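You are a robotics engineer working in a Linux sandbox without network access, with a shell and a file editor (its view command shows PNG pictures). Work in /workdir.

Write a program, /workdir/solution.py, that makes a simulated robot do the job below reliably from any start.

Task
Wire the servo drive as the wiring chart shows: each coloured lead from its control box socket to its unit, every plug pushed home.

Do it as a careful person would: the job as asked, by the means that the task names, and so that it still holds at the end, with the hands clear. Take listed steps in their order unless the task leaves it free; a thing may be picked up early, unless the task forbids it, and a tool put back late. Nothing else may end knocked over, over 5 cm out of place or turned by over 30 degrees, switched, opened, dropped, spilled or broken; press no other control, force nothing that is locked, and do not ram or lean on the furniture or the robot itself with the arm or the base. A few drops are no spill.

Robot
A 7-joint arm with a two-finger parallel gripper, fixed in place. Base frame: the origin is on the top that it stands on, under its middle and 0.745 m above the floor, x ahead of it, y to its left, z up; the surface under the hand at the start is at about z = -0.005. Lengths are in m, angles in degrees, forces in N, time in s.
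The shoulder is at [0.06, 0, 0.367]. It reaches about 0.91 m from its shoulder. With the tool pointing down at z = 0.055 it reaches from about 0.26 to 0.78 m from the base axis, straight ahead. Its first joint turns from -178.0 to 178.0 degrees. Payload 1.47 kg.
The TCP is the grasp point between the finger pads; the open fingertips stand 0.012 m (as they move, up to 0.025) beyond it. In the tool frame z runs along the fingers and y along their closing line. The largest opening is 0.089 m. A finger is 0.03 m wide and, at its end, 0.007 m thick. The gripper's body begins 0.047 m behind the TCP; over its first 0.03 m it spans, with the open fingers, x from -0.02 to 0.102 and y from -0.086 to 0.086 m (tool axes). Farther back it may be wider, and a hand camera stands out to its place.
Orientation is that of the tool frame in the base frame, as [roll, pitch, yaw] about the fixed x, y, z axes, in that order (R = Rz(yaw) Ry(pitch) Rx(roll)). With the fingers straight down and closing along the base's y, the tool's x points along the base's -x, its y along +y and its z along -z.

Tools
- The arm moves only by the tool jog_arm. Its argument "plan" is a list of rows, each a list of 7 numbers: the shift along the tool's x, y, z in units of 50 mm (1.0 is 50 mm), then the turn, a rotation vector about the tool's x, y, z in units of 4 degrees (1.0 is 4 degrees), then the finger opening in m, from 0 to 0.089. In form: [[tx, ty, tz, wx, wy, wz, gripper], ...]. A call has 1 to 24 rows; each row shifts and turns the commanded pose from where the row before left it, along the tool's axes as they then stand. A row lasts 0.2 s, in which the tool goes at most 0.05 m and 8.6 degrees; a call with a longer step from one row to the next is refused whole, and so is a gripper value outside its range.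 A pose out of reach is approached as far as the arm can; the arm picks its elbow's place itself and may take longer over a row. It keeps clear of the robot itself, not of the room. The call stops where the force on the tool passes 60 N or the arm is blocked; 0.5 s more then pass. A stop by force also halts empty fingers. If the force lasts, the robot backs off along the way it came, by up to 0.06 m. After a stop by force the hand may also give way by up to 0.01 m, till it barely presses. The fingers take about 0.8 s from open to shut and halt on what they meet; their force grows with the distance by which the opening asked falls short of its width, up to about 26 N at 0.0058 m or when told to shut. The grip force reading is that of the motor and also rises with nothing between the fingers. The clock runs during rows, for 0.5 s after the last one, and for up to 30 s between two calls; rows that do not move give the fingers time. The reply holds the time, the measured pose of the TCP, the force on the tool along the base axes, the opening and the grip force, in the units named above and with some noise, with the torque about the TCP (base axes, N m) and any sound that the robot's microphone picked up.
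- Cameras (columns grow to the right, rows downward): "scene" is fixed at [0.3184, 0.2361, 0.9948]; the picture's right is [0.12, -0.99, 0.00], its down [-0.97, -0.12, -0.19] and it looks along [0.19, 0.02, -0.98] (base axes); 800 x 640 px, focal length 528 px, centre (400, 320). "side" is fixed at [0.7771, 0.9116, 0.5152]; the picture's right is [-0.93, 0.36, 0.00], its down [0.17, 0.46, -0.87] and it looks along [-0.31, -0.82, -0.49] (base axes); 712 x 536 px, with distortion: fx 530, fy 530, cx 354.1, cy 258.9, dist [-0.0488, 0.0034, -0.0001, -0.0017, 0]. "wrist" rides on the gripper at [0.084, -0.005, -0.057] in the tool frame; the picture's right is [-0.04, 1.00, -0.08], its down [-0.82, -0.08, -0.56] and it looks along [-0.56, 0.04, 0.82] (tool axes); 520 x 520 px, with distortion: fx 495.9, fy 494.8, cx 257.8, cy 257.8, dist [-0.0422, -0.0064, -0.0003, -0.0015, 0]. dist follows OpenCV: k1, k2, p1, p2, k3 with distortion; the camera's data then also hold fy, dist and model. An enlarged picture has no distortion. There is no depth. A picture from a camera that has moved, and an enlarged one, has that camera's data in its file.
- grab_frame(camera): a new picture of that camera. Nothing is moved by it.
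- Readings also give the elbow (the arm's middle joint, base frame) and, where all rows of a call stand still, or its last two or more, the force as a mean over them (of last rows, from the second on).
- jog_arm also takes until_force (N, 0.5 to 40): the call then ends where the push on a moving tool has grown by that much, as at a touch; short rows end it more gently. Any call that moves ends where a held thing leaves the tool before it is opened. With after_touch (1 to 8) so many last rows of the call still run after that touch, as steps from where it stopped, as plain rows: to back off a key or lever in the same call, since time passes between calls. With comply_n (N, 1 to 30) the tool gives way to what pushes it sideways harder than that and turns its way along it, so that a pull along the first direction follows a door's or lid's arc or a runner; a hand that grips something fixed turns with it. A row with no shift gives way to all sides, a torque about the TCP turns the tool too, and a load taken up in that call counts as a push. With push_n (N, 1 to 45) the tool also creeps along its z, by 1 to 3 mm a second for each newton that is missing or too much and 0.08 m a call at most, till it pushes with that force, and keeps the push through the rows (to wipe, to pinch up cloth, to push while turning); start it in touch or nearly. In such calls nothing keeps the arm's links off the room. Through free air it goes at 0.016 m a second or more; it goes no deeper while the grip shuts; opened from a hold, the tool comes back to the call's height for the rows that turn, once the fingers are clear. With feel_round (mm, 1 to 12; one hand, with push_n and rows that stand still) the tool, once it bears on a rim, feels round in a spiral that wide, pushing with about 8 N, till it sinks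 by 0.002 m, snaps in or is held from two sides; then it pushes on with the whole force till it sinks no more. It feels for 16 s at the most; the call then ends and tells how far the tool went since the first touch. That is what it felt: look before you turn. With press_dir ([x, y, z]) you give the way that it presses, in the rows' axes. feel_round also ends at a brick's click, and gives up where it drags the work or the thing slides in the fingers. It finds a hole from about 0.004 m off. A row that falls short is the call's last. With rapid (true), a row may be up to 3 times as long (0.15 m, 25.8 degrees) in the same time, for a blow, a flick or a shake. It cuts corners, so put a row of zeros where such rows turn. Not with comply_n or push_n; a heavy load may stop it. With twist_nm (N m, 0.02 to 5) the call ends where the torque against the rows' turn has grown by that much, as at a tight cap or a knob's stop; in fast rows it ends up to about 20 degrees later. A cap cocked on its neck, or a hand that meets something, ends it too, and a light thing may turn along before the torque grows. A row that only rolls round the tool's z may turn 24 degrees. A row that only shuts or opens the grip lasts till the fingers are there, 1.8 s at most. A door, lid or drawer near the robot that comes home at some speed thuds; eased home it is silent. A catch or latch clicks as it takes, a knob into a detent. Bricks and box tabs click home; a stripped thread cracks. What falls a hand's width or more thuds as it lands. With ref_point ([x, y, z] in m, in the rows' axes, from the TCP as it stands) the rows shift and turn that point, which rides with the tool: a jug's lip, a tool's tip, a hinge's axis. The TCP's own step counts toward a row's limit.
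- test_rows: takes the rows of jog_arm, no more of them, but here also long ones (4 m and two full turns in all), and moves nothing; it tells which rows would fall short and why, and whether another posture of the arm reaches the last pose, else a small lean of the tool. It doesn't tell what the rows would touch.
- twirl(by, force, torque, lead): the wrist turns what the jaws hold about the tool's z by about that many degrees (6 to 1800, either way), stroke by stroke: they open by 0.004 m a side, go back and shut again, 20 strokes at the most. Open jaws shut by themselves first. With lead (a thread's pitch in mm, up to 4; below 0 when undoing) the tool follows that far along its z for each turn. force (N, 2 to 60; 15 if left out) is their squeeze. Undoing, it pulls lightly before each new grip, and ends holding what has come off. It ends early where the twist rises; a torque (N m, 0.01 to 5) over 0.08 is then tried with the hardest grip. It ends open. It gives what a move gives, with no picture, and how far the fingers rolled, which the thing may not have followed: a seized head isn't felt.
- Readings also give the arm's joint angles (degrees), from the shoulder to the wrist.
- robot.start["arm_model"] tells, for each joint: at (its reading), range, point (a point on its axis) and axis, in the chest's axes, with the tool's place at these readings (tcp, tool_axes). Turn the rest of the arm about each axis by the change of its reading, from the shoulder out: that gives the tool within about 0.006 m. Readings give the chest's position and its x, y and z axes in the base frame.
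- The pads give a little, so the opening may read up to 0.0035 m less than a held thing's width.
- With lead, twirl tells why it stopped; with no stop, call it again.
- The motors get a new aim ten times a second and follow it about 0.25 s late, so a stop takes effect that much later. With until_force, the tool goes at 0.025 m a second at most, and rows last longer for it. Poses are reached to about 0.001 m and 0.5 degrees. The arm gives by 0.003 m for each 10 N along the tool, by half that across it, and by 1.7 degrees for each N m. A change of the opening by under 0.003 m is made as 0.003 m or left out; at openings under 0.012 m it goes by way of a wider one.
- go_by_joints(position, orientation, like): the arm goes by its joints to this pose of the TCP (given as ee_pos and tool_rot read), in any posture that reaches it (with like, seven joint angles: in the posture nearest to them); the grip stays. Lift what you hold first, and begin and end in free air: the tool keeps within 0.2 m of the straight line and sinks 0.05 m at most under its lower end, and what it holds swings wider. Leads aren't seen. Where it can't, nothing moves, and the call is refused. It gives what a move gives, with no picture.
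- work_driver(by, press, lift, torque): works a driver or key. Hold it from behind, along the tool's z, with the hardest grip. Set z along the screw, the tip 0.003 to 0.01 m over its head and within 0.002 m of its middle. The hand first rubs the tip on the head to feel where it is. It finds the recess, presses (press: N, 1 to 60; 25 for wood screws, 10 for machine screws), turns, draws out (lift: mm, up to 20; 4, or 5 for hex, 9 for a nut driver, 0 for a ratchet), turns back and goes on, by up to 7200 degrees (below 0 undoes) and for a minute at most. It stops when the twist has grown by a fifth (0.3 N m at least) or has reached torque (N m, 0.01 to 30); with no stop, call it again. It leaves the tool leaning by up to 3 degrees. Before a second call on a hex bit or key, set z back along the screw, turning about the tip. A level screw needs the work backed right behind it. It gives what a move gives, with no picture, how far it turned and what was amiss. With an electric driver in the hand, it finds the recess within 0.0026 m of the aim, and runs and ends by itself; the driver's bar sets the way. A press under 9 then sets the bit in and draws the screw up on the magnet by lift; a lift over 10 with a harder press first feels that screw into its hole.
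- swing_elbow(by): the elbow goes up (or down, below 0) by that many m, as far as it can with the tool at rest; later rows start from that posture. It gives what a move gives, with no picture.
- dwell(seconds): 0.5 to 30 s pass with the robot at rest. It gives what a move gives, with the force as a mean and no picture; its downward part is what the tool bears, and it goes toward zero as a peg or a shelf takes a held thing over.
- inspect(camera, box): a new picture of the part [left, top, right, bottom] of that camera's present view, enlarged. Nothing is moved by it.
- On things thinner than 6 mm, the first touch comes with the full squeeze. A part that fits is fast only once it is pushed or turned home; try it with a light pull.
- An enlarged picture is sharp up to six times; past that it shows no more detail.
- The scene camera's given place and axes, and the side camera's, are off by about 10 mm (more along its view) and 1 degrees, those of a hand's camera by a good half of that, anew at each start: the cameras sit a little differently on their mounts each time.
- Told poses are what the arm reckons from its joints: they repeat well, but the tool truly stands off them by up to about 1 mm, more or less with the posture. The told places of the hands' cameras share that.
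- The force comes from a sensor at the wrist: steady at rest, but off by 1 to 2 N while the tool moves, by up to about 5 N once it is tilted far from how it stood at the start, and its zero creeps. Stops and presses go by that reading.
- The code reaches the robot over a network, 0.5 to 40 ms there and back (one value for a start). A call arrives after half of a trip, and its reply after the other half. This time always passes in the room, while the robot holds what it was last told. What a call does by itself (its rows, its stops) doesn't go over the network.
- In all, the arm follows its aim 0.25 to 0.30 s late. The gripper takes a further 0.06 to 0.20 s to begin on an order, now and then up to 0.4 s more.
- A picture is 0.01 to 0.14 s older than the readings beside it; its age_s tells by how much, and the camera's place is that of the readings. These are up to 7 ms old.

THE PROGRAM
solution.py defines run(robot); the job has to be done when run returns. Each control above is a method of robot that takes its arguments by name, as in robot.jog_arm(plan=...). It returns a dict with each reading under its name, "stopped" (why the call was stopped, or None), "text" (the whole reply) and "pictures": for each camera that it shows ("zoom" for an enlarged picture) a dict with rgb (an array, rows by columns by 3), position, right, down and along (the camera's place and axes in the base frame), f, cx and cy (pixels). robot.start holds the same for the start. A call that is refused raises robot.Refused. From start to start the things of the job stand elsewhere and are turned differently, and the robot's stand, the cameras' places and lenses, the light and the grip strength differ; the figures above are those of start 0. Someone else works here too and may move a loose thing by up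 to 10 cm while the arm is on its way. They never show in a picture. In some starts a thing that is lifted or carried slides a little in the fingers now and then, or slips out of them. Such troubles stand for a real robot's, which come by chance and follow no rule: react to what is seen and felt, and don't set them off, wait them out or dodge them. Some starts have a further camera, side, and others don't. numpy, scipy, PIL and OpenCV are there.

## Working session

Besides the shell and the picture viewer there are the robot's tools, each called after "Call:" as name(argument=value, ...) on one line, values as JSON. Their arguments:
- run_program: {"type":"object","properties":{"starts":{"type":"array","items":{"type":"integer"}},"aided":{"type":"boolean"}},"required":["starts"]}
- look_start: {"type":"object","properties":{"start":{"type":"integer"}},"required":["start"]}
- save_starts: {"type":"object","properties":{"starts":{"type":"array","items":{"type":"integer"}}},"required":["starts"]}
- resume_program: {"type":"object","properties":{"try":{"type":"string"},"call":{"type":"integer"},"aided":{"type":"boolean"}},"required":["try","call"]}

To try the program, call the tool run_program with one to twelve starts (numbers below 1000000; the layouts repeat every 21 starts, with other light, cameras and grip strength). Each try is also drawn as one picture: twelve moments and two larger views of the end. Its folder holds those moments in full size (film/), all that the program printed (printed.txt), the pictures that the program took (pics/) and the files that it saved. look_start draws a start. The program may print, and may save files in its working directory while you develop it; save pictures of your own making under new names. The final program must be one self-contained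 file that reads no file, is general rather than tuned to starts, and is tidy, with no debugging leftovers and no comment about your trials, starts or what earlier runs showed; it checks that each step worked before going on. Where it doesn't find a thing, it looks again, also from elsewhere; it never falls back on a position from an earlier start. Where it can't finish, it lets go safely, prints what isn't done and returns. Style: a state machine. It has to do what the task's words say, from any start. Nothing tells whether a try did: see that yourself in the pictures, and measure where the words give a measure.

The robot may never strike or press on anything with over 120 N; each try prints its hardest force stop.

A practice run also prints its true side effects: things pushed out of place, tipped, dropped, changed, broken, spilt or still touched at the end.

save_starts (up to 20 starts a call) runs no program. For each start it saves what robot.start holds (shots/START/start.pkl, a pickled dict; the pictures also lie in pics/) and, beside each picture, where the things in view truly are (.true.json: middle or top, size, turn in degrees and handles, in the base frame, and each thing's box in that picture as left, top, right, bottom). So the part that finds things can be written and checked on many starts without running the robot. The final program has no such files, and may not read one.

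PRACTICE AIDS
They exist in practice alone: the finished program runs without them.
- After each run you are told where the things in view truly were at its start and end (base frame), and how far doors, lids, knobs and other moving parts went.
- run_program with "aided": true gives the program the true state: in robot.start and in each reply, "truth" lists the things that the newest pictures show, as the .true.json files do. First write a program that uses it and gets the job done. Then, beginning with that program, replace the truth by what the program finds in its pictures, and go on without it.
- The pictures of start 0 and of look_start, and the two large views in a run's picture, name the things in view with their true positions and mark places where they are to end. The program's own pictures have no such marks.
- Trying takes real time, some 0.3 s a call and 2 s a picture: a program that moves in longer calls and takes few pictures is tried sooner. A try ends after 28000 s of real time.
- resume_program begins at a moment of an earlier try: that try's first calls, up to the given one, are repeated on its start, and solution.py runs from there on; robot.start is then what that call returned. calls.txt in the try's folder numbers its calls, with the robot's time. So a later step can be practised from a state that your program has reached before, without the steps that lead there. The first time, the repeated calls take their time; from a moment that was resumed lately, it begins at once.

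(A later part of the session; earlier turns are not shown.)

```bash
cd /workdir && cat src/e_leads.py src/f_chart.py
```

```text
# --------------------------------------------------------------------------------------------------- the leads

def colour_masks(view):
    """For each lead colour, the mask of its pixels. The grey that fills most of the picture gives the white balance."""
    rgb = cv2.GaussianBlur(view.rgb.astype(np.float32), (0, 0), 0.6)
    value = rgb.max(2)
    grey = rgb[(value >= np.percentile(value, 35)) & (np.ptp(rgb, axis=2) < 0.3 * value)]
    if len(grey) > 100:
        rgb *= np.float32(150) / np.median(grey, 0)
    hue, saturation, value = cv2.split(cv2.cvtColor(rgb, cv2.COLOR_RGB2HSV))
    vivid = (saturation > np.maximum(0.2, 0.5 * cv2.dilate(saturation, disc(4)))) & (saturation * value > 14)
    bands = {"red": (355, 24), "yellow": (47, 22), "green": (132, 42), "blue": (220, 30)}
    return {colour: vivid & (abs(wrap(hue - middle)) < half) for colour, (middle, half) in bands.items()}


def disc(radius):
    size = 2 * max(1, int(round(radius))) + 1
    return cv2.getStructuringElement(cv2.MORPH_ELLIPSE, (size, size))


def morph(mask, operation, radius):
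    return cv2.morphologyEx(mask.astype(np.uint8), operation, disc(radius)) > 0


def patches(mask):
    return ndimage.label(mask, np.ones((3, 3)))[0]


def prism(radius, back, front):
    """An eight-sided bar along the second axis, with a flat side down."""
    ring = np.array([toward(22.5 + 45 * i) for i in range(8)]) * radius / np.cos(np.pi / 8)
    return np.array([[x, end, z] for end in (back, front) for x, z, _ in ring])


@dataclass(frozen=True)
class Plug:
    """A loose plug. Its frame is at the middle of its body, taken to lie flat, and heads along its pin.
    With tilt its nose is up, so that it is higher and, seen from behind, nearer than it seems."""
    colour: str
    frame: Frame
    length: float
    miss: float
    tilt: float = 0.0

    @property
    def tail(self):
        return self.frame.world([0, -self.length / 2 - BOOT, 0])

    def tip(self, heading):
        """The end of its pin, once the fingers have turned it to their heading."""
        ahead, up, _ = (self.length / 2 + PIN) * toward(self.tilt)
        lift = self.length / 2 * abs(toward(self.tilt)[1])
        return self.frame.origin + (ahead - lift) * toward(heading) + (up + lift) * UP

    def outline(self):
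        """Points round it on the table."""
        half = self.length / 2
        sides = [(side * PLUG_RADIUS, along, 0) for side in (-1, 0, 1) for along in np.linspace(-half, half, 6)]
        ends = [(side * 0.004, along, 0) for side in (-1, 1) for along in (half + PIN, half + PIN / 2, -half - BOOT)]
        return self.frame.world(sides + ends)


def fit_outline(view, mask, hidden, model, spread):
    """Fits a convex body, model(x) giving its corners, to the patch of the mask at model(0). The spread tells how
    far each x may stray. Gives x and the outline's mean miss in m, or None."""
    x = np.zeros(len(spread))
    scale = view.focal[0] / norm(model(x).mean(0) - view.eye)
    thick = morph(mask, cv2.MORPH_OPEN, 0.0032 * scale)
    thick = morph(thick, cv2.MORPH_DILATE, 0.0012 * scale) & mask
    unsure = morph(np.pad(hidden[1:-1, 1:-1], 1, constant_values=True), cv2.MORPH_DILATE, 2)
    directions = np.array([toward(angle)[:2] for angle in range(0, 360, 10)])
    for margin in (0.005, 0.002):
        pixels = np.argwhere(thick & morph(view.covered([model(x)]), cv2.MORPH_DILATE, margin * scale))[:, ::-1]
        if len(pixels) < (0.008 * scale) ** 2:
            return None
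        extremes = pixels[np.argmax(pixels @ directions.T, 0)]
        sure = ~unsure[extremes[:, 1], extremes[:, 0]]
        if sure.sum() < 8:
            return None
        seen = (extremes * directions).sum(1) + 0.3

        def misses(x):
            return ((view.project(model(x)) @ directions.T).max(0) - seen)[sure] / scale

        x = least_squares(lambda x: np.r_[misses(x) / 0.0008, x / spread], x, loss="soft_l1", x_scale=spread).x
    return x, float(np.abs(misses(x)).mean() + 0.001 * (1 - sure.mean()))


def plug_reach(view, colour, socket):
    """How far from a socket, given as a frame, a plug's coloured body meets its black boot; None without a plug."""
    step = 0.0002
    places = grid(socket.world([0, -0.035, BOOT_RADIUS]), -socket.axes[1], socket.axes[0], 0.036, 0.005, step)
    coloured = view.marks(places, colour_masks(view)[colour]).mean(0) > 0.7
    score = np.correlate(coloured, np.repeat([1 / 40, -1 / 20], [40, 20]))
    return -socket.local(places[0, score.argmax() + 40])[1] if score.max() > 0.5 else None


def plug_tilt(view, plug, radius):
    """How far a held plug has its nose up, going by how long its body looks from behind.
    It counts as flat if it nearly is, or if the body's ends are not clearly seen."""
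    step, frame = 0.0002, plug.frame
    places = grid(frame.world([0, 0.005, radius]), frame.axes[1], frame.axes[0], 0.1, 0.016, step)
    coloured = view.marks(places, colour_masks(view)[plug.colour])
    along = frame.local(places[40])[:, 1]
    edges = np.correlate(coloured[35:46].mean(0), np.repeat([-1 / 25, 1 / 25], 25), "same")
    back, front = np.argmax(edges * (abs(along + 0.025) < 0.015)), np.argmin(edges * (along > 0.003))
    if edges[back] < 0.7 or edges[front] > -0.7 or coloured[:, front - 5].sum() * step > 1.5 * radius:
        return 0.0
    eye = frame.local(view.eye)[1:]

    def misfit(tilt):
        ends = Frame(np.zeros(3), 90 + tilt).world([[-plug.length / 2, BOOT_RADIUS, 0], [plug.length / 2, radius, 0]])
        heights = ends[:, 1] + plug.length / 2 * abs(toward(tilt)[1])
        return np.ptp((along[[back, front]] - eye[0]) * (heights - eye[1]) / (radius - eye[1]) - ends[:, 0])

    tilt = min(np.arange(-12, 30, 0.5), key=misfit)
    return float(tilt) if tilt > 2 or tilt < -3 and view.shows(places[40, front], 4) else 0.0


def plug_guesses(body, dark, known, step):
    """Row, column and turn of the plugs in a plan view: a coloured bar with a black boot and a cable behind it."""
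    def patch(half_width, back, front):
        return np.array(list(product(np.linspace(-half_width, half_width, 5), np.linspace(back, front, 7))))

    sides = np.array(list(product((-0.012, 0.012), np.linspace(-0.013, 0.013, 7))))
    parts = [(patch(0.0065, -0.013, 0.013), np.where(known, body, 0.5), 1.0), (sides, body, -0.4),
             (patch(0.006, 0.019, 0.025), body, -0.3), (patch(0.002, -0.023, -0.017), dark & known, 0.4),
             (patch(0.001, -0.034, -0.026), body, 0.2)]
    seeds = np.argwhere(ndimage.distance_transform_edt(body) * step > 0.0052)
    guesses = []
    while len(seeds) > 3 and len(guesses) < 2:
        scores = np.zeros((45, len(seeds)))
        for i, (points, image, weight) in product(range(45), parts):
            offsets = (points @ Frame(np.zeros(3), 90 + 8 * i).axes[:2, :2])[:, ::-1] / step
            cells = np.clip((seeds[:, None] + offsets).round().astype(int), 0, np.array(body.shape) - 1)
            scores[i] += weight * image[cells[..., 0], cells[..., 1]].mean(1)
        i, k = peak(scores)
        if scores[i, k] < 0.95:
            break
        guesses.append((*seeds[k], 8 * i))
        seeds = seeds[norm(seeds - seeds[k]) * step > 0.014]
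    return guesses


class Table:
    """The loose plugs and the cables, as one or more pictures show them."""
    STEP = 0.001

    def __init__(self, views, row, room, middle, width, depth):
        self.plugs = []
        self.level = room.table + CABLE_RADIUS
        places = grid(np.r_[middle[:2], self.level], *row.axes[:2], width, depth, self.STEP)
        nearest = np.full(places.shape[:2], np.inf)
        self.masks = {colour: np.zeros(places.shape[:2], bool) for colour in COLOURS}
        for view, hand in views:
            hidden = hand | view.covered(solids(room.bodies + list(room.plugs.values()), 0.003))
            masks = {colour: mask & ~hidden for colour, mask in colour_masks(view).items()}
            known = view.shows(places) & (row.local(places)[..., 1] < 0.075) & ~view.marks(places, hidden)
            plugs = self.find_plugs(view, masks, hidden, places + (PLUG_RADIUS - CABLE_RADIUS) * UP, known, row)
            self.plugs += plugs
            bodies = view.covered([plug.frame.world(prism(0.01, -0.018, 0.018)) for plug in plugs])
            off_centre = np.where(known, norm(view.project(places) - view.centre), np.inf)
            better = off_centre < nearest
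            nearest[better] = off_centre[better]
            for colour in COLOURS:
                self.masks[colour][better] = self.slender(view.marks(places, masks[colour] & ~bodies))[better]
        found, self.plugs = sorted(self.plugs, key=lambda plug: plug.miss), []
        for plug in found:
            if all(norm(plug.frame.origin - other.frame.origin) > 0.012 for other in self.plugs):
                self.plugs.append(plug)
        self.cables = {}
        for colour, mask in self.masks.items():
            labels = patches(mask)
            mask &= np.bincount(labels.ravel())[labels] > 30
            self.cables[colour] = places[::2, ::2][mask[::2, ::2]]

    def slender(self, mask):
        """A plan view without the patches that are too broad to be leads."""
        labels = patches(mask)
        broad = cv2.distanceTransform(mask.astype(np.uint8), cv2.DIST_L2, 3) * self.STEP > 0.022
        return mask & ~np.isin(labels, np.unique(labels[broad]))

    def find_plugs(self, view, masks, hidden, places, known, row):
        value = view.sample(places).max(2)
        dark = value < 0.45 * np.median(value[known]) if known.any() else known
        plugs = []
        for colour, mask in masks.items():
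            body = self.slender(view.marks(places, mask) & known)
            for r, c, turn in plug_guesses(body, dark & ~body, known, self.STEP):
                def frame(x):
                    return Frame(places[r, c] + [x[0], x[1], 0], row.heading + wrap(turn + x[2]))

                def model(x):
                    return frame(x).world(prism(PLUG_RADIUS + x[3], -(BODY + x[4]) / 2, (BODY + x[4]) / 2))

                fit = fit_outline(view, mask, hidden, model, np.array([0.01, 0.01, 15, 0.0005, 0.0015]))
                if fit and fit[1] < 0.0018:
                    plugs.append(Plug(colour, frame(fit[0]), BODY + fit[0][4], fit[1]))
        return plugs

    def loose(self, colour):
        return [plug for plug in self.plugs if plug.colour == colour][:2]

    def lies_on(self, upper, lower):
        """Whether one cable breaks the line of another."""
        mask = self.masks[lower]
        bridges = morph(mask, cv2.MORPH_DILATE, 6) & morph(self.masks[upper], cv2.MORPH_DILATE, 3)
        return len(np.unique(patches(mask | bridges)[mask])) < patches(mask).max()

    def follow(self, colour, start, direction):
        """Points along a cable, about a centimetre apart."""
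        line = [np.r_[start[:2], self.level]]
        while len(line) < 40:
            offsets = self.cables[colour] - line[-1]
            distance = norm(offsets)
            ahead = (distance > 0.008) & (distance < 0.04) & (offsets @ direction > 0.8 * distance)
            if not ahead.any():
                break
            step = offsets[ahead & (distance < distance[ahead].min() + 0.004)].mean(0)
            line.append(line[-1] + step)
            direction = step / norm(step)
        return line

    def stretch_at(self, colour, place, radius):
        """The middle and the direction of the stretch of a cable that is nearest to a place; None if none is near."""
        points = self.cables[colour]
        if not len(points) or norm((points - place)[:, :2]).min() > radius:
            return None
        points = points[norm(points - points[norm(points - place).argmin()]) < 0.015]
        return points.mean(0), np.linalg.svd(points - points.mean(0))[2][0]

    def line(self, colour):
        """As much of a cable as can be followed, from a plug's tail or else from its largest patch."""
        lines = [self.follow(colour, plug.tail, -plug.frame.axes[1]) for plug in self.loose(colour)]
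        if max(map(len, lines), default=0) < 15 and len(self.cables[colour]):
            labels = patches(self.masks[colour])[::2, ::2]
            labels = labels[labels > 0]
            largest = self.cables[colour][labels == np.bincount(labels).argmax()]
            start, direction = self.stretch_at(colour, largest[len(largest) // 2], 0.01)
            lines.append(self.follow(colour, start, -direction)[:0:-1] + self.follow(colour, start, direction))
        return np.reshape(max(lines, key=len, default=[]), (-1, 3))

    def points(self, colours):
        """Points of these leads' cables and loose plugs."""
        return np.concatenate([np.zeros((0, 3))] + [self.cables[colour] for colour in colours]
                              + [plug.outline() for plug in self.plugs if plug.colour in colours])


# --------------------------------------------------------------------------------------------------- the chart

def ink(grey, dark):
    """The upright strokes, dark or light, of a grey image."""
    image = cv2.GaussianBlur(np.log(grey + 10.0).astype(np.float32), (0, 0), 1.2)
    return (image - ndimage.gaussian_filter1d(image, 6, 1)) * (-1 if dark else 1)


def socket_label(view, row, socket, on_control_box):
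    """The letter or name over a socket; None where the picture does not show it."""
    places = grid(socket + 0.021 * UP, row.axes[0], -UP, 0.018 if on_control_box else 0.07, 0.02, 0.0005)
    return ink(view.sample(places).mean(2), on_control_box) if view.shows(places).all() else None


def chart_bars(view, places):
    """The chart's coloured bars from top to bottom, each as its colour and the places of its two ends."""
    step = norm(places[0, 1] - places[0, 0])
    bars = []
    for colour, mask in colour_masks(view).items():
        labels = patches(view.marks(places, mask))
        for n, (rows, columns) in enumerate(ndimage.find_objects(labels)):
            length = columns.stop - columns.start
            if not 0.08 < length * step < 0.28 or rows.stop - rows.start > 0.45 * length:
                continue
            cells = np.argwhere(labels == n + 1)
            along = (cells[:, 1] - columns.start) / length
            left, middle, right = (cells[abs(along - at) < 0.07] for at in (0.07, 0.5, 0.93))
            if min(len(left), len(right)) > 1.5 * len(middle):
                bars.append((colour, np.array([places[tuple(end.T)].mean(0) for end in (left, right)])))
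    return sorted(bars, key=lambda bar: -bar[1][:, 2].mean())


def chart_lines(view, bars):
    """For each line of the chart, the letter to the left of its bar and the name to the right."""
    ends = np.array([[end, line] for line in range(len(bars)) for end in (0.07, 0.93)])
    to_pixels = cv2.findHomography(ends, view.project(np.concatenate([bar[1] for bar in bars])))[0]
    grey = view.rgb.mean(2).astype(np.float32)

    def read(line, left, right):
        cells = np.stack(np.meshgrid(np.arange(left, right, 0.006), line + np.linspace(-0.6, 0.6, 60)), -1)
        pixels = cv2.perspectiveTransform(cells.astype(np.float32), to_pixels)
        return ink(cv2.remap(grey, pixels, None, cv2.INTER_LINEAR, borderMode=cv2.BORDER_REPLICATE), True)

    return [read(line, -0.36, 0.0) for line in range(4)], [read(line, 0.85, 1.85) for line in range(4)]


def likeness(printed, label):
    """How well the label, at the best of its sizes, matches a part of the printed image."""
    sizes = product(np.arange(0.45, 1.0, 0.02) * printed.shape[1], np.arange(0.4, 0.95, 0.17) * printed.shape[0])
    return max(cv2.matchTemplate(printed, cv2.resize(label, (int(width), int(height))), cv2.TM_CCOEFF_NORMED).max()
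               for width, height in sizes)


def pair_up(printed, labels):
    """For each printed letter or name, the index of the socket that bears it; None where that is not clear."""
    alike = np.array([[max([likeness(line, label) for label in seen[-2:]], default=0) for seen in labels]
                      for line in printed])
    lines, choice = linear_sum_assignment(-alike)
    return choice if np.sort(alike[lines, choice])[1] > 0.7 else None
```

```bash
cd /workdir && cat src/g_plan.py; cat src/dev.py
```

```text
# ------------------------------------------------------------------------------------------------- what to do

@dataclass(frozen=True)
class Move:
    """The hand grips a lead, by its cable or by a plug, and takes it along a way or into a socket.
    The homes are the poses that have the plug home, the best one first."""
    colour: str
    grip: Pose
    opening: float
    cost: float
    way: tuple = ()
    plug: Plug = None
    socket: int = None
    homes: tuple = ()


def carrying(grip, home):
    """The way from where a plug is gripped to just before its socket."""
    before = home.shifted(-(PIN + 0.008) * toward(home.heading))
    return grip.backed(0.085), before.backed(0.045), before


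class Planner:
    """Finds the next move for the leads as they lie on the table.

    The leads are wired one after the other, and of each the end that is farther from the robot goes first. The other
    plug then swings out to the robot's side, where the wrist can turn it back without twisting the cable. A lead
    that lies badly for this, or would catch on another one, is first laid out anew.
    The margin is the room that is left for what a closer look may change.
    """

    def __init__(self, job, table, margin=0.0):
        self.job, self.table, self.margin = job, table, margin
        self.arm, self.row, self.room, self.near = job.arm, job.row, job.room, job.near
        self.loops = [self.loop(colour) for colour in job.wiring if not job.open_sockets(colour)]

    def loop(self, colour):
        """The box that a lead takes up once it is wired."""
        left, right = sorted(self.row.local(self.job.sockets[socket])[0] for socket in self.job.wiring[colour])
        depth = BODY + BOOT + (CABLE_LENGTH - 0.57 * (right - left)) / 2
        return self.row, (left, -depth, -1), (right, 0, 1)

    def anchor(self, socket):
        """The place on the table under the tail of the plug in a socket."""
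        return self.row.world([self.row.local(self.job.sockets[socket])[0], -BODY - BOOT, 0])

    def others(self, colour):
        return self.table.points([other for other in COLOURS if other != colour])

    def fits(self, pose, opening):
        return (self.arm.reaches(pose, 0.012 + 2 * self.margin)
                and self.room.clearance([pose], opening) > 0.0022 + self.margin)

    def awkward(self, place):
        """By how much a place is too near to the robot or too far from it to be handy."""
        distance = gap(place, self.arm.shoulder)
        return max(0.0, 0.3 - distance, distance - 0.65)

    def hand_at(self, place, attitude, height, opening=0.0, ahead=0.0):
        """The pose that has the place between the fingers, ahead of their middle, and their tips at a height."""
        pose = attitude.placing([-ahead, 0, TIP], place)
        lowest = min(pose.world(corners(*box))[:, 2].min() for box in finger_boxes(opening)[:2])
        return pose.shifted(pose.axes[:, 2] * (self.room.table + height - lowest) / pose.axes[2, 2])

    @staticmethod
    def in_jaws(points, pose, half_width):
        local = pose.local(points)
        return bool(np.any((abs(local[:, 0]) < 0.0175) & (abs(local[:, 1]) < half_width)))

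    def body_grips(self, plug, headings, leans, rolls):
        """The moves that grip a plug by its body, the best one first."""
        plugs = np.reshape([other.outline() for other in self.table.plugs if other.frame is not plug.frame], (-1, 3))
        cables = self.others(plug.colour)
        moves = []
        for heading, skew, lean, roll in product(headings, (0, -8, 8, -16, 16), leans, rolls):
            cost = abs(heading - headings[0]) / 90 + abs(skew) / 8 + abs(lean - leans[0]) / 5 + abs(roll) / 3
            opening = 0.024 + 0.0005 * abs(skew)
            attitude = Pose(plug.frame.origin, heading + skew, lean, roll)
            grip = self.hand_at(plug.frame.origin, attitude, 0.0007, opening, 0.009)
            if self.in_jaws(cables, grip, opening / 2 + 0.008):
                grip, cost = self.hand_at(plug.frame.origin, attitude, 0.004, opening, 0.009), cost + 12
            if not self.in_jaws(plugs, grip, opening / 2 + 0.012):
                moves.append(Move(plug.colour, grip, opening, cost, plug=plug))
        return (move for move in sorted(moves, key=lambda move: move.cost) if self.fits(move.grip, move.opening))

    # Plugging in.

    def homes(self, plug, grip, socket, lean):
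        """The poses that have the gripped plug home. Little roll and a wrist at an easy distance are best."""
        tip, bottom = grip.local(plug.tip(grip.heading)), self.job.socket_frame(socket).world([0, PIN, 0])
        poses = [Pose(grip.at, self.row.heading, lean, roll).placing(tip, bottom) for roll in range(-55, 56, 5)]
        poses.sort(key=lambda pose: abs(pose.roll) + 100 * abs(gap(self.arm.wrist(pose), self.arm.shoulder) - 0.5))
        return tuple(pose for pose in poses if self.arm.reaches(pose, 0.016) and self.fits(pose, 0.022))

    def plug_in(self, plug, socket):
        """The best move that takes this plug to this socket, or None. The hand leans with a tilted plug if it can."""
        outward = self.near * (60 if socket == self.job.wiring[plug.colour][0] else -90)
        heading = self.row.heading + outward + wrap(plug.frame.heading - self.row.heading - outward)
        least_lean = LEAN if socket < 4 else UNIT_LEAN
        leans = list(dict.fromkeys(min(least_lean + more, 25) for more in (plug.tilt, plug.tilt + 7, 0, 7)))
        for move in self.body_grips(plug, [heading], leans, (0, -7, 7)):
            homes = self.homes(plug, move.grip, socket, max(least_lean, move.grip.lean - plug.tilt))
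            if any(self.arm.can_follow(move.grip, *carrying(move.grip, home), home) for home in homes[:3]):
                return replace(move, socket=socket, homes=homes)
        return None

    def first_end(self, colour):
        """The move that plugs in the first end of a loose lead, if the lead lies well for that."""
        plugs, line = self.table.loose(colour), self.table.line(colour)
        if len(plugs) < 2 or distance_to(self.loops, self.table.points([colour])).min() < 0.005:
            return None
        plugs.sort(key=lambda plug: gap(plug.tail, line[0]))
        bend = wrap(np.diff([heading_of(step) for step in np.diff(line, axis=0)])).sum()
        whole = lengths_along(line)[-1] > 0.93 * CABLE_LENGTH and gap(plugs[1].tail, line[-1]) < 0.02
        if not (whole and abs(bend) < 270) and self.job.layings[colour] < 2:
            return None
        ring = np.array([plugs[0].frame.origin, *line, plugs[1].frame.origin])
        first, second = plugs if self.near * np.cross(ring, np.roll(ring, -1, 0))[:, 2].sum() > 0 else plugs[::-1]
        socket = self.job.wiring[colour][0]
        offset = second.frame.origin - self.anchor(socket)
        dragged = max(0.0, norm(offset) - CABLE_LENGTH)
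        trail = second.frame.origin - np.linspace(0, dragged, 12)[:, None] * offset / norm(offset)
        if (self.near * offset @ self.row.axes[0] < 0.02 or distance_to(self.loops, trail).min() < 0.03
                or dragged > 0.03 and gap(trail, self.others(colour)) < 0.02):
            return None
        return self.plug_in(first, socket)

    def second_end(self, colour):
        """The move that plugs in the loose end of a half-wired lead, if that end is as free as it gets."""
        for plug in self.table.loose(colour):
            free = distance_to(self.loops, plug.outline()).min() > 0
            if free or self.job.laid == colour or self.job.layings[colour] > 1:
                return self.plug_in(plug, *self.job.open_sockets(colour))
        return None

    # Laying out anew.

    def pinch_pose(self, place, direction, near_heading):
        """The most upright pose that pinches a stretch of cable, turned to near that heading; None if none fits."""
        middle = 180 + self.arm.azimuth(place)
        headings = [middle + wrap(heading_of(way * direction) - middle) for way in (1, -1)]
        heading = min(headings, key=lambda heading: abs(heading - near_heading) + 1000 * (abs(heading - middle) > 165))
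        poses = (self.hand_at(place, Pose(place, heading, lean), 0.0005) for lean in (0, 8, -8, 16, -16))
        return next((pose for pose in poses if self.fits(pose, PINCH)), None)

    def pinch(self, colour, line, wanted, near_heading, shunned=()):
        """A free pinch near the wanted length along the line, elsewhere at each try, and its index in the line.
        It is outside the shunned boxes if it can be."""
        things = np.concatenate([self.others(colour)] + [plug.outline() for plug in self.table.loose(colour)])
        lengths = lengths_along(line)
        wanted += (0.0, 0.025, -0.025, 0.05, 0.09)[self.job.layings[colour] % 5]
        pinches = []
        for i in range(1, len(line) - 1):
            pose = self.pinch_pose(line[i], line[i - 1] - line[i + 1], near_heading)
            nearby = np.concatenate([things, line[abs(lengths - lengths[i]) > 0.045]])
            if pose and not self.in_jaws(nearby, pose, 0.017):
                cost = abs(lengths[i] - wanted) + 2 * self.awkward(line[i]) + 0.004 * abs(pose.lean)
                cost += 0.02 * sum(self.in_jaws(nearby, pose, width) for width in (0.022, 0.03))
                cost += 0.3 * (distance_to(shunned, line[i]) < 0.005)
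                pinches.append((Move(colour, pose, PINCH, cost), i))
        return min(pinches, key=lambda pinch: pinch[0].cost, default=(None, 0))

    def clasp(self, plug, near_heading):
        """The best move that grips a plug either way round, turned to near that heading; None if none fits."""
        heading = near_heading + wrap(2 * (plug.frame.heading - near_heading)) / 2
        headings = heading, heading - 180, heading + 180
        return next(self.body_grips(plug, headings, (0, 8, -8, 16, -16), range(-21, 22, 7)), None)

    def hold(self, colour, line, by_plug, wanted, near_heading, shunned=()):
        """A grip on a lead that is to be laid out, and its index in the line. It is on the plug at the line's start
        or on the cable, as asked; but on the other one at every third try, or if it can't be had."""
        pinch = self.pinch(colour, line, wanted, near_heading, shunned)
        if pinch[0] and by_plug == (self.job.layings[colour] % 3 == 2):
            return pinch
        plug = min(self.table.loose(colour), key=lambda plug: gap(plug.tail, line[:1]), default=None)
        clasp = plug and self.clasp(plug, near_heading)
        return (clasp, 0) if clasp else pinch

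    def free_place(self, colour):
        """Where the middle between a loose lead's plugs is best laid, in the row's axes; not where it was just laid."""
        others = self.table.points(COLOURS) if self.job.laid == colour else self.others(colour)
        anchor = self.anchor(self.job.wiring[colour][0])

        def cost(middle):
            first, second, bight = self.row.world(middle + np.array([[-self.near * SPREAD, 0, 0],
                                                                    [self.near * SPREAD, 0, 0], [0, -0.16, 0]]))
            blocked = sum(map(self.awkward, (first, second, bight)))
            blocked += distance_to(self.loops, np.linspace(first, second, 5)).min() < 0.05
            blocked += max(0, 0.07 - self.near * (second - anchor) @ self.row.axes[0])
            crowded = sum(max(0, 0.055 - gap(plug, others)) for plug in (first, second))
            return 10 * blocked + 3 * crowded + max(0, gap(second, anchor) - CABLE_LENGTH) + 0.1 * gap(first, anchor)

        return np.array(min(product(np.arange(-0.24, 0.25, 0.02), np.arange(-0.28, -0.09, 0.02), [0]), key=cost))

    def handy_pose(self, local, heading, height):
        """The upright pose over a place in the row's axes, shifted along the row where that place is awkward."""
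        places = self.row.world(local + np.arange(-15, 16)[:, None] * [0.02, 0, 0])
        place = min(places, key=lambda place: 10 * self.awkward(place) + gap(place, self.row.world(local)))
        return self.hand_at(place, Pose(place, heading), height)

    def lay_lead(self, colour):
        """Draws a loose lead out by its middle, lifts it clear and lays it down with its plugs toward the row.
        If it is held by a plug, it is just drawn to a free place."""
        line = self.table.line(colour)
        across = self.row.heading - 90 * self.near
        move, i = self.hold(colour, line, False, CABLE_LENGTH / 2, across, self.loops)
        if not move:
            return None
        grip, free = move.grip, self.free_place(colour)
        ends = self.row.local(line[[0, -1]]) * [1, 1, 0]
        trapped = distance_to(self.loops, self.table.points([colour])).min() < 0.03
        back = max(0.0, ends[:, 1].max() - (-0.24 if trapped else -0.09))
        drawn = self.row.local(grip.at) - [0, back, 0]
        drawn[1] = max(drawn[1], -0.45)
        if move.plug:
            way = [self.handy_pose(place, grip.heading, height) for place, height in ((drawn, 0.04), (free, 0.008))]
            return replace(move, cost=25, way=(replace(grip, at=way[0].at), *way))
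        sense = np.sign((line[i + 1] - line[i]) @ toward(grip.heading))
        off_middle = sense * (lengths_along(line)[i] - CABLE_LENGTH / 2)
        hanging = CABLE_LENGTH / 2 + abs(off_middle) + 0.06
        over_ends = ends.mean(0) - [0, back + 0.03, 0]
        way = [self.handy_pose(drawn, grip.heading, 0.01), self.handy_pose(over_ends, grip.heading, hanging)]

        # A pinch off the middle belongs part of the way round the lead's bend.
        bend = self.near * 75 * np.tanh(off_middle / 0.07)
        place = free + off_middle * self.row.axes @ toward(across + 0.7 * bend)
        way += [self.handy_pose(place + [0, ahead, 0], across + bend, height) for ahead, height in
                ((0.04, hanging), (0.04, 0.17), (-0.08, 0.09), (-0.16, 0.004))]
        cost = 10 + 50 * abs(off_middle) + 15 * (distance_to(self.loops, grip.at) < 0.005)
        return replace(move, cost=cost, way=tuple(way))

    def lay_end(self, colour):
        """Draws the loose end of a half-wired lead out along its cable, lifts it and lays it on a free place."""
        line, others, plugs = self.table.line(colour), self.others(colour), self.table.loose(colour)
        if not len(line):
            return None
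        far, near = self.job.wiring[colour]
        anchor, side = (self.anchor(far), self.near) if far in self.job.seated else (self.anchor(near), -self.near)
        line = min(line, line[::-1], key=lambda line: gap(line[0], plugs[0].tail) if plugs else gap(line[-1], anchor))
        lengths, outward = lengths_along(line), self.row.heading - 90 * side
        heading = outward + wrap(heading_of(line[0] - line[:6][-1]) - outward)
        move, i = self.hold(colour, line, lengths[-1] < 0.93 * CABLE_LENGTH, 0.025, heading)
        if not move:
            return None
        grip, beyond = move.grip, lengths[i] + 0.025
        slack = min(CABLE_LENGTH, lengths[-1] + gap(line[-1], anchor)) - lengths[i]
        if move.plug:
            heading, beyond, slack = outward + wrap(move.plug.frame.heading - outward), 0.0, CABLE_LENGTH

        def laid(angle, radius):
            """The cost and the pose for laying the end in that direction and at that distance from the anchor."""
            bearing = self.row.heading - side * angle
            place = anchor + min(radius, 0.85 * slack) * toward(bearing)
            turned = bearing + side * (CABLE_LENGTH - radius) * 450
            plug = place + beyond * toward(turned)
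            attitude = replace(grip, heading=turned + 180 * round((grip.heading - heading) / 180))
            pose = self.hand_at(place, attitude, 0.006, move.opening)
            blocked = self.awkward(plug) + max(0, 0.04 - distance_to(self.loops + self.room.bodies, plug))
            crowded = max(0, 0.05 - gap(plug, others)) + max(0, 0.04 - gap(place, grip.at))
            return 99 * (not self.fits(pose, move.opening)) + 10 * blocked + 3 * crowded + abs(angle - 140) / 5000, pose

        choices = [laid(angle, radius) for angle in range(105, 200, 10) for radius in (0.16, 0.21, 0.26)]
        goal = min(choices, key=lambda choice: choice[0])[1]
        inward = toward(heading_of(anchor - 0.05 * self.row.axes[1] - grip.at))
        drawn = grip.shifted(0.05 * inward + 0.01 * UP)
        if not all(self.fits(grip.blend(drawn, share), move.opening) for share in (0.33, 0.67, 1.0)):
            drawn = grip.backed(0.01)
        lifted, over_goal = drawn.backed(0.09), goal.shifted(0.2 * (anchor - goal.at) + 0.1 * UP)
        clear = lifted.shifted(min(0, -0.12 - self.row.local(lifted.at)[1]) * self.row.axes[1])
        return replace(move, cost=10, way=(drawn, lifted, clear, over_goal, goal))

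    # The choice.

    def moves(self, colour):
        """The moves for this lead, with what speaks against them as cost."""
        job = self.job
        begun = len(job.open_sockets(colour)) == 1
        plugging, laying = (self.second_end, self.lay_end) if begun else (self.first_end, self.lay_lead)
        loose = {other: self.table.points([other]) for other in COLOURS if other != colour and job.open_sockets(other)}
        loop = _, (_, loop_end, _), _ = self.loop(colour)
        covered = [lead for lead in loose.values() if distance_to([loop], lead).min(initial=1) < 0.005]
        buried = [lead for lead in covered if self.row.local(lead)[:, 1].min() > loop_end + 0.01]
        under = any(self.table.lies_on(other, colour) for other in loose)
        cost = -100 * begun - 50 * (job.laid == colour) + 30 * under
        cost += sum(6 + 200 * self.awkward(lead.mean(0)) for lead in covered) + 25 * len(buried)
        extras = 7 * job.pluggings[colour] + 20 * (under and not begun), 8 * job.layings[colour]
        return [replace(move, cost=move.cost + cost + extra)
                for move, extra in zip((plugging(colour), laying(colour)), extras) if move]

    def choose(self):
        moves = [move for colour in self.job.wiring if self.job.open_sockets(colour) for move in self.moves(colour)]
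        return min(moves, key=lambda move: move.cost, default=None)

    def refine(self, move):
        """The move with its grip set by a close look at the table; None where the lead is no longer there."""
        if not move.plug:
            stretch = self.table.stretch_at(move.colour, move.grip.at, 0.02)
            grip = stretch and self.pinch_pose(*stretch, move.grip.heading)
            return grip and replace(move, grip=grip)
        plug = next((plug for plug in self.table.loose(move.colour) if gap(plug.tail, move.plug.tail) < 0.02), None)
        if move.way:
            clasp = plug and self.clasp(plug, move.grip.heading)
            return clasp and replace(clasp, way=move.way)
        return plug and self.plug_in(replace(plug, tilt=move.plug.tilt), move.socket)




# ---- development only
import pickle, time, traceback
np.set_printoptions(precision=4, suppress=True, linewidth=200)
class Spy:
    def __init__(s, robot):
        s._r = robot; s.start = robot.start; s.Refused = robot.Refused; s.n = 0; s.log = []; s.f = open('trace.txt', 'w'); s.truth = robot.start.get('truth', []); s.kept = [dict(tag='start', n=-1, start={**robot.start, 'pictures': {'wrist': robot.start['pictures']['wrist']}})]; s.presses = []; s.picture = None
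    def note(s, *a):
        print(*a, file=s.f, flush=True)
    def __getattr__(s, name):
        def call(**kw):
            try: r = getattr(s._r, name)(**kw)
            except s.Refused as e:
                print('refused', s.n, name, e); raise
            s.n += 1
            skip = ('t:', 'ee_pos', 'tool_rot', 'contact_force', 'torque:', 'grip_width', 'gripper_force', 'joint', 'elbow', 'chest', 'taken', 'mean force')
            extra = [l[:110] for l in r['text'].split('\n') if not l.startswith(skip)]
            opts = {k: (len(v) if k == 'plan' else v) for k, v in kw.items() if k not in ('press_dir', 'like', 'position', 'orientation')}
            s.note(' ', s.n, name, opts, *([r['t'], r['ee_pos'], r['tool_rot'], 'F', r['contact_force'], 'g', r['grip_width'], 'q', [round(q) for q in r['joint angles']]] if 'ee_pos' in r else []), extra)
            s.log.append(dict(n=s.n, name=name, kw=kw, reply={k: v for k, v in r.items() if k != 'pictures'}))
            if r['pictures'] and 'truth' in r: s.truth = r['truth']
            if 'wrist' in r['pictures']: s.picture = r['pictures']['wrist']
            return r
        return call
    def keep(s, tag, job, m):
        s.kept.append(dict(tag=tag, n=s.n, colour=m.colour, socket=m.socket, pose=vars(job.arm.pose), grip=vars(m.grip), way=[vars(p) for p in m.way + m.homes[:1]], plug=m.plug and (m.plug.frame.origin, m.plug.frame.heading, m.plug.length), width=job.arm.width, err=job.arm.camera_error, truth=s.truth, picture=s.picture))
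    def draw(s, job, table, views):
        places = grid(job.row.world([0, -0.19, job.room.table - job.row.origin[2]]), job.row.axes[0], -job.row.axes[1], 0.84, 0.56, 0.0015)
        im = np.zeros(places.shape, np.uint8); best = np.full(places.shape[:2], np.inf)
        for view, hand in views:
            off = np.where(view.shows(places) & ~view.marks(places, hand), norm(view.project(places) - view.centre), np.inf)
            im[off < best] = view.sample(places)[off < best]; best = np.minimum(best, off)
        px = lambda p: (int((job.row.local(p)[0] + 0.42) / 0.0015), int((0.09 - job.row.local(p)[1]) / 0.0015))
        for p in table.plugs:
            cv2.line(im, px(p.frame.origin), px(p.frame.world([0, 0.035, 0])), (255, 0, 255), 1)
        for c in COLOURS:
            for q in table.line(c)[:99 * bool(job.open_sockets(c))]: cv2.circle(im, px(q), 1, (255, 255, 255), -1)
        cv2.imwrite(f'plan{s.n:04d}.png', im[:, :, ::-1])
        s.kept.append(dict(tag='table', n=s.n, row=vars(job.row), sockets=job.sockets, seated=set(job.seated), wiring=job.wiring, z=job.room.table, err=job.arm.camera_error, views=[(v.picture, h) for v, h in views], aim=vars(job.arm.aim)))
    def close(s):
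        pickle.dump(s.log, open('log.pkl', 'wb')); pickle.dump(s.kept, open('kept.pkl', 'wb'))
def hook(cls, name):
    def deco(f):
        old = getattr(cls, name)
        def new(self, *a, **k): return f(self, lambda: old(self, *a, **k), *a)
        new.__name__ = name; setattr(cls, name, new)
    return deco
for _n in 'find_row measure_sockets read_chart touch_table survey approach pick lay_out size_up carry find_hole push_home check_plug push_again recover review'.split():
    def _state(job, old, name=_n):
        s, m = job.robot, job.move
        s.note('STATE', name, *((m.colour, m.socket) if m else ()))
        if name == 'push_again': print('push again', s.n, m.colour, m.socket)
        try: r = old()
        except (Trouble, s.Refused) as e:
            print(s.n, end=' '); s.note('TROUBLE', e)
            if m:
                if name != 'approach': job.arm.look()
                s.keep('trouble', job, m)
            if 'side' in s.start['pictures']: cv2.imwrite(f'side{s.n:04d}.png', s.grab_frame(camera='side')['pictures']['side']['rgb'][:, :, ::-1])
            raise
        if name == 'measure_sockets': s.note('cal', (job.arm.camera_error * 1000).round(1), (job.row.local([job.sockets[n] for n in range(8)])[:, 0] * 1000).round(1))
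        if name == 'read_chart': s.note(job.wiring)
        if name == 'size_up':
            s.keep('gripped', job, job.move); s.note('TILT', job.move.plug.tilt, 'lean', m.grip.lean, 'length', round(m.plug.length * 1000, 1), round(job.body_length * 1000, 1))
            if job.move.plug.tilt: print('tilt', s.n, job.move.plug.tilt)
        if name == 'pick' and m.plug and m.way: print('clasp', s.n, m.colour)
        return r
    hook(Job, _n)(_state)
@hook(Table, '__init__')
def _(t, old, views, *a): old(); t.views = views
@hook(Job, 'overview')
def _(job, old):
    t = old(); job.robot.draw(job, t, t.views); return t
@hook(Job, 'unseat')
def _(job, old, socket): print('unseat', job.robot.n, socket); old()
@hook(Job, 'tipped_home')
def _(job, old, tilt):
    p = old(); job.robot.note('TRY', tilt, job.move.homes[0].lean - p.lean)
    if tilt: print('x', end='')
    return p
@hook(Planner, 'moves')
def _(p, old, colour):
    r = old(); p.job.robot.note('MOVES', [(m.colour, m.socket, round(m.cost, 1)) for m in r]); return r
@hook(Job, 'press')
def _(job, old, push):
    old()
    arm, home, A = job.arm, job.target, job.row.axes
    pin = home.local(job.sockets[job.move.socket] + 0.7 * PIN * A[1])
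    f, t = arm.load - job.no_load
    m = t - np.cross(arm.pose.axes @ pin, f)
    job.robot.presses.append((push, *((arm.pose.world(pin) - home.world(pin)) @ A.T * 1000).round(1), *(f @ A.T).round(1), *(m @ A.T)[[0, 2]].round(2), round(arm.pose.lean - home.lean, 1), round(arm.pose.heading - home.heading, 1), arm.width * 1000))
@hook(Job, 'push')
def _(job, old, most):
    old(); s = job.robot
    s.note('INSERT', s.n, job.move.colour, job.move.socket, 'roll', job.move.homes[0].roll, 'first', np.array(s.presses[0][1:4]), 'end', np.array(s.presses[-1])[[1, 2, 3, 9, 10]], 'max', -min(p[5] for p in s.presses), job.arm.sounds)
    s.note(np.array(s.presses)); s.presses = []
    if 'snap' not in job.arm.sounds: print('no snap', s.n, job.move.colour, job.move.socket)
@hook(Job, 'stand_off')
def _(job, old):
    off = old(); job.robot.keep('seated', job, job.move); job.robot.note('OFF', job.move.colour, job.move.socket, round(off * 1000, 1)); return off
_run = run
def run(robot):
    robot = Spy(robot)
    try: _run(robot)
    finally: robot.close()
```

```bash
cd /workdir && grep -h "^cal" runs/038_*/trace.txt; echo; sed -n 1,45p runs/038_start81/trace.txt | cut -c1-230; grep -E "^(INSERT|OFF)" runs/038_start81/trace.txt
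```

```text
cal [ 1.3 -2.5 -0.8  9.6  1.7  1.1] [ -65.9  -22.    22.    65.9 -284.7 -169.7  169.9  284.8]
cal [ 3.9  0.7  0.8  4.1 -8.8  3.6] [ -64.9  -21.6   21.6   64.9 -285.  -170.1  170.1  285. ]
cal [ 4.5  0.9 -8.8  6.3 -2.1 -1.3] [ -63.4  -21.1   21.1   63.4 -284.9 -170.1  169.9  284.8]
cal [ 6.2 -2.7 -9.7 -9.9  8.5 -0.1] [ -65.7  -21.9   21.9   65.7 -285.  -170.3  170.3  285. ]
cal [ 3.9  1.8  5.6  7.  -6.3 -8.2] [ -61.7  -20.6   20.6   61.8 -285.  -170.   169.5  284.7]
cal [ -1.7   8.1   6.1  -3.7   1.5 -13.8] [ -63.6  -21.2   21.2   63.6 -285.  -169.8  169.9  285. ]
cal [ 1.2 -3.4  1.9 10.9 -3.5  2. ] [ -63.   -21.    21.    63.  -284.4 -170.1  170.4  284.8]
cal [ 2.4  4.1 -2.7 -6.9 -7.8  7.7] [ -63.5  -21.2   21.2   63.6 -285.2 -170.1  169.9  285. ]
cal [ 2.6  0.3  0.2 -0.6 13.7  0.3] [ -63.1  -21.1   21.    63.2 -285.2 -170.2  169.5  284.4]
cal [ -0.4   4.   -5.3  -0.8 -10.6  -2.1] [ -63.5  -21.1   21.1   63.5 -285.  -170.1  169.8  284.9]

STATE find_row
  1 grab_frame {'camera': 'scene'} []
  2 jog_arm {'plan': 1} 2.1 [0.3295, -0.2798, 0.3499] [179.7, -0.2, -179.9] F [0.0, 0.0, 0.0] g 0.0888 q [-51, -16, 5, 130, 2, 67, 132] []
  3 jog_arm {'plan': 4} 3.5 [0.258, -0.3638, 0.2999] [179.9, 0.0, 178.7] F [0.0, 0.3, 0.0] g 0.0888 q [-57, -9, -4, 131, -1, 58, 120] []
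  4 go_by_joints {} 4.4 [0.2588, -0.3633, 0.2998] [180.0, 0.0, 179.9] F [-0.3, 0.1, 0.2] g 0.0888 q [-65, -9, 3, 131, 1, 58, 118] []
  5 jog_arm {'plan': 6} 6.2 [0.3841, -0.3807, 0.3088] [180.0, 0.0, 179.9] F [-0.4, 0.3, 0.2] g 0.0888 q [-58, 7, 9, 112, -1, 61, 131] []
  6 grab_frame {'camera': 'wrist'} []
STATE measure_sockets
  7 jog_arm {'plan': 7} 8.4 [0.3075, -0.3767, 0.1701] [179.9, 24.7, 179.0] F [0.2, 0.6, 0.7] g 0.0888 q [-68, 8, 6, 140, 48, 28, 77] []
  8 grab_frame {'camera': 'wrist'} []
  9 jog_arm {'plan': 4} 10.0 [0.3567, -0.3762, 0.1339] [179.9, 25.3, 179.3] F [0.2, 0.4, 0.4] g 0.0888 q [-67, 18, 12, 135, 53, 21, 76] []
  10 grab_frame {'camera': 'wrist'} []
  11 jog_arm {'plan': 7} 12.1 [0.2329, -0.3008, 0.2165] [179.9, 25.3, 179.3] F [0.5, 0.6, 0.1] g 0.0888 q [-74, -17, 4, 158, 43, 38, 77] []
  12 grab_frame {'camera': 'wrist'} []
  13 jog_arm {'plan': 7} 14.2 [0.234, -0.4618, 0.2154] [179.9, 25.2, 179.9] F [1.0, 0.1, 0.9] g 0.0888 q [-76, 11, -2, 126, 38, 44, 75] []
  14 grab_frame {'camera': 'wrist'} []
  15 jog_arm {'plan': 10} 16.9 [0.3107, -0.3539, 0.169] [-149.3, 13.2, -142.9] F [0.4, 0.3, 0.4] g 0.0888 q [-65, 5, 14, 146, 102, 10, -4] []
  16 grab_frame {'camera': 'wrist'} []
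  17 jog_arm {'plan': 9} 19.5 [0.3728, -0.4348, 0.1852] [169.8, 9.9, -152.5] F [-0.1, 0.2, -0.1] g 0.0888 q [-57, 29, -2, 101, 13, 61, 86] []
  18 grab_frame {'camera': 'wrist'} []
  19 jog_arm {'plan': 12} 22.6 [0.303, -0.4041, 0.1568] [149.2, 13.0, 146.9] F [0.7, 0.6, 0.9] g 0.0888 q [-66, 24, -6, 118, 41, 57, 109] []
  20 grab_frame {'camera': 'wrist'} []
  21 jog_arm {'plan': 11} 26.5 [0.3673, -0.3003, 0.1855] [-159.8, 9.4, 157.8] F [-0.1, -0.2, 0.1] g 0.0888 q [52, 35, -83, 147, 44, 23, 138] []
  22 grab_frame {'camera': 'wrist'} []
  23 jog_arm {'plan': 6} 28.5 [0.2431, -0.3639, 0.2972] [-179.8, 0.2, 179.5] F [-0.3, -0.2, -0.3] g 0.0888 q [52, 21, -120, 132, 22, 60, 100] []
  24 go_by_joints {} 31.6 [0.244, -0.3643, 0.2969] [179.9, 0.0, 179.4] F [0.2, 0.4, -0.5] g 0.0888 q [-64, -10, 1, 132, 0, 57, 117] []
  25 jog_arm {'plan': 8} 33.9 [0.3312, -0.1937, 0.1712] [-179.8, 21.8, -155.6] F [0.3, 0.6, 0.7] g 0.0888 q [-40, -11, -2, 161, 45, 28, 74] []
  26 grab_frame {'camera': 'wrist'} []
  27 jog_arm {'plan': 6} 35.8 [0.3425, -0.1736, 0.227] [-179.8, 5.0, -165.3] F [0.1, 0.3, 0.1] g 0.0888 q [-49, -21, 16, 156, 14, 42, 122] []
  28 grab_frame {'camera': 'wrist'} []
  29 jog_arm {'plan': 5} 37.6 [0.3675, -0.144, 0.1583] [-169.9, 11.7, -163.4] F [-0.1, 0.5, 0.4] g 0.0888 q [-42, -10, 23, 167, 21, 7, 125] []
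  30 grab_frame {'camera': 'wrist'} []
  31 jog_arm {'plan': 8} 40.8 [0.2459, -0.3653, 0.2963] [-179.8, -0.2, 179.6] F [-0.1, 0.0, 0.0] g 0.0888 q [-67, -9, 4, 132, 0, 57, 117] []
  32 jog_arm {'plan': 10} 44.2 [0.3395, -0.6058, 0.1447] [-179.8, 25.0, 179.7] F [0.4, 0.4, 0.6] g 0.0888 q [-78, 46, 9, 85, 25, 44, 91] []
  33 grab_frame {'camera': 'wrist'} []
  34 jog_arm {'plan': 7} 46.5 [0.3102, -0.5606, 0.1659] [-179.9, 25.2, 154.4] F [0.2, 0.0, 0.4] g 0.0888 q [-74, 30, 6, 110, 35, 25, 106] []
  35 grab_frame {'camera': 'wrist'} []
  36 jog_arm {'plan': 5} 48.3 [0.2695, -0.5834, 0.2128] [-179.7, 20.0, 169.3] F [0.6, 0.4, 0.5] g 0.0888 q [-78, 30, 4, 99, 23, 44, 100] []
  37 grab_frame {'camera': 'wrist'} []
cal [ 2.6  0.3  0.2 -0.6 13.7  0.3] [ -63.1  -21.1   21.    63.2 -285.2 -170.2  169.5  284.4]
STATE read_chart
  38 jog_arm {'plan': 6} 50.3 [0.2443, -0.3652, 0.296] [-179.6, -0.2, 179.5] F [0.0, 0.0, 0.3] g 0.0888 q [-65, -10, 2, 133, 0, 57, 117] []
  39 jog_arm {'plan': 11} 53.2 [0.183, -0.3859, 0.3694] [-180.0, 51.9, 179.2] F [0.6, 0.8, 1.1] g 0.0888 q [-70, -14, -26, 135, 49, 72, 64] []
  40 grab_frame {'camera': 'wrist'} []
{'red': [0, 4], 'blue': [1, 5], 'green': [7, 2], 'yellow': [6, 3]}
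INSERT 88 yellow 6 roll -25 first [ 1.  -9.5 -0.9] end [ 1.9  1.6 -3.2  2.2 -0.1] max 20.7 snap
OFF yellow 6 3.5
INSERT 141 yellow 3 roll 0 first [ 0.8 -8.5 -0. ] end [ 1.1  3.1 -2.4  0.3  0.2] max 27.2 snap
OFF yellow 3 0.3
INSERT 235 green 7 roll -25 first [-1.  -5.1 -0.4] end [ 1.9  6.1 -3.2 -1.6  0.1] max 19.6 snap
OFF green 7 -2.5
INSERT 287 green 2 roll 0 first [ 0.2 -8.3 -1. ] end [ 1.9  3.  -2.2  0.2  0.5] max 20.1 snap
OFF green 2 0.1
INSERT 363 blue 1 roll 0 first [  0.7 -10.7  -0.1] end [ 2.2  3.8 -3.4 -0.4 -0.3] max 34.0 snap
OFF blue 1 1.3
INSERT 427 blue 5 roll 25 first [ 0.5 -6.2 -0.8] end [ 1.8  4.9 -2.3 -1.4 -0.8] max 16.1 snap
OFF blue 5 -2.9
INSERT 492 red 0 roll 0 first [ 0.2 -9.9 -1.5] end [ 1.9  1.7 -3.5  0.4 -0.5] max 26.5 snap
OFF red 0 1.3
INSERT 529 red 4 roll 25 first [ 1.4 -4.7 -0.3] end [ 1.8  5.1 -0.2 -0.1  0.3] max 10.0 snap
OFF red 4 -1.7
OFF yellow 6 3.5
OFF yellow 3 1.3
OFF green 7 1.7
OFF green 7 1.3
INSERT 564 green 7 roll -25 first [-0.  -1.3  0.3] end [ 2.6  6.5 -2.9 -4.1 -0.2] max 33.8 
OFF green 7 1.5
OFF yellow 6 3.7
OFF yellow 3 1.1
OFF green 7 0.9
OFF green 2 0.9
OFF blue 1 1.7
OFF blue 5 -1.7
OFF red 0 1.3
OFF red 4 -1.7
```

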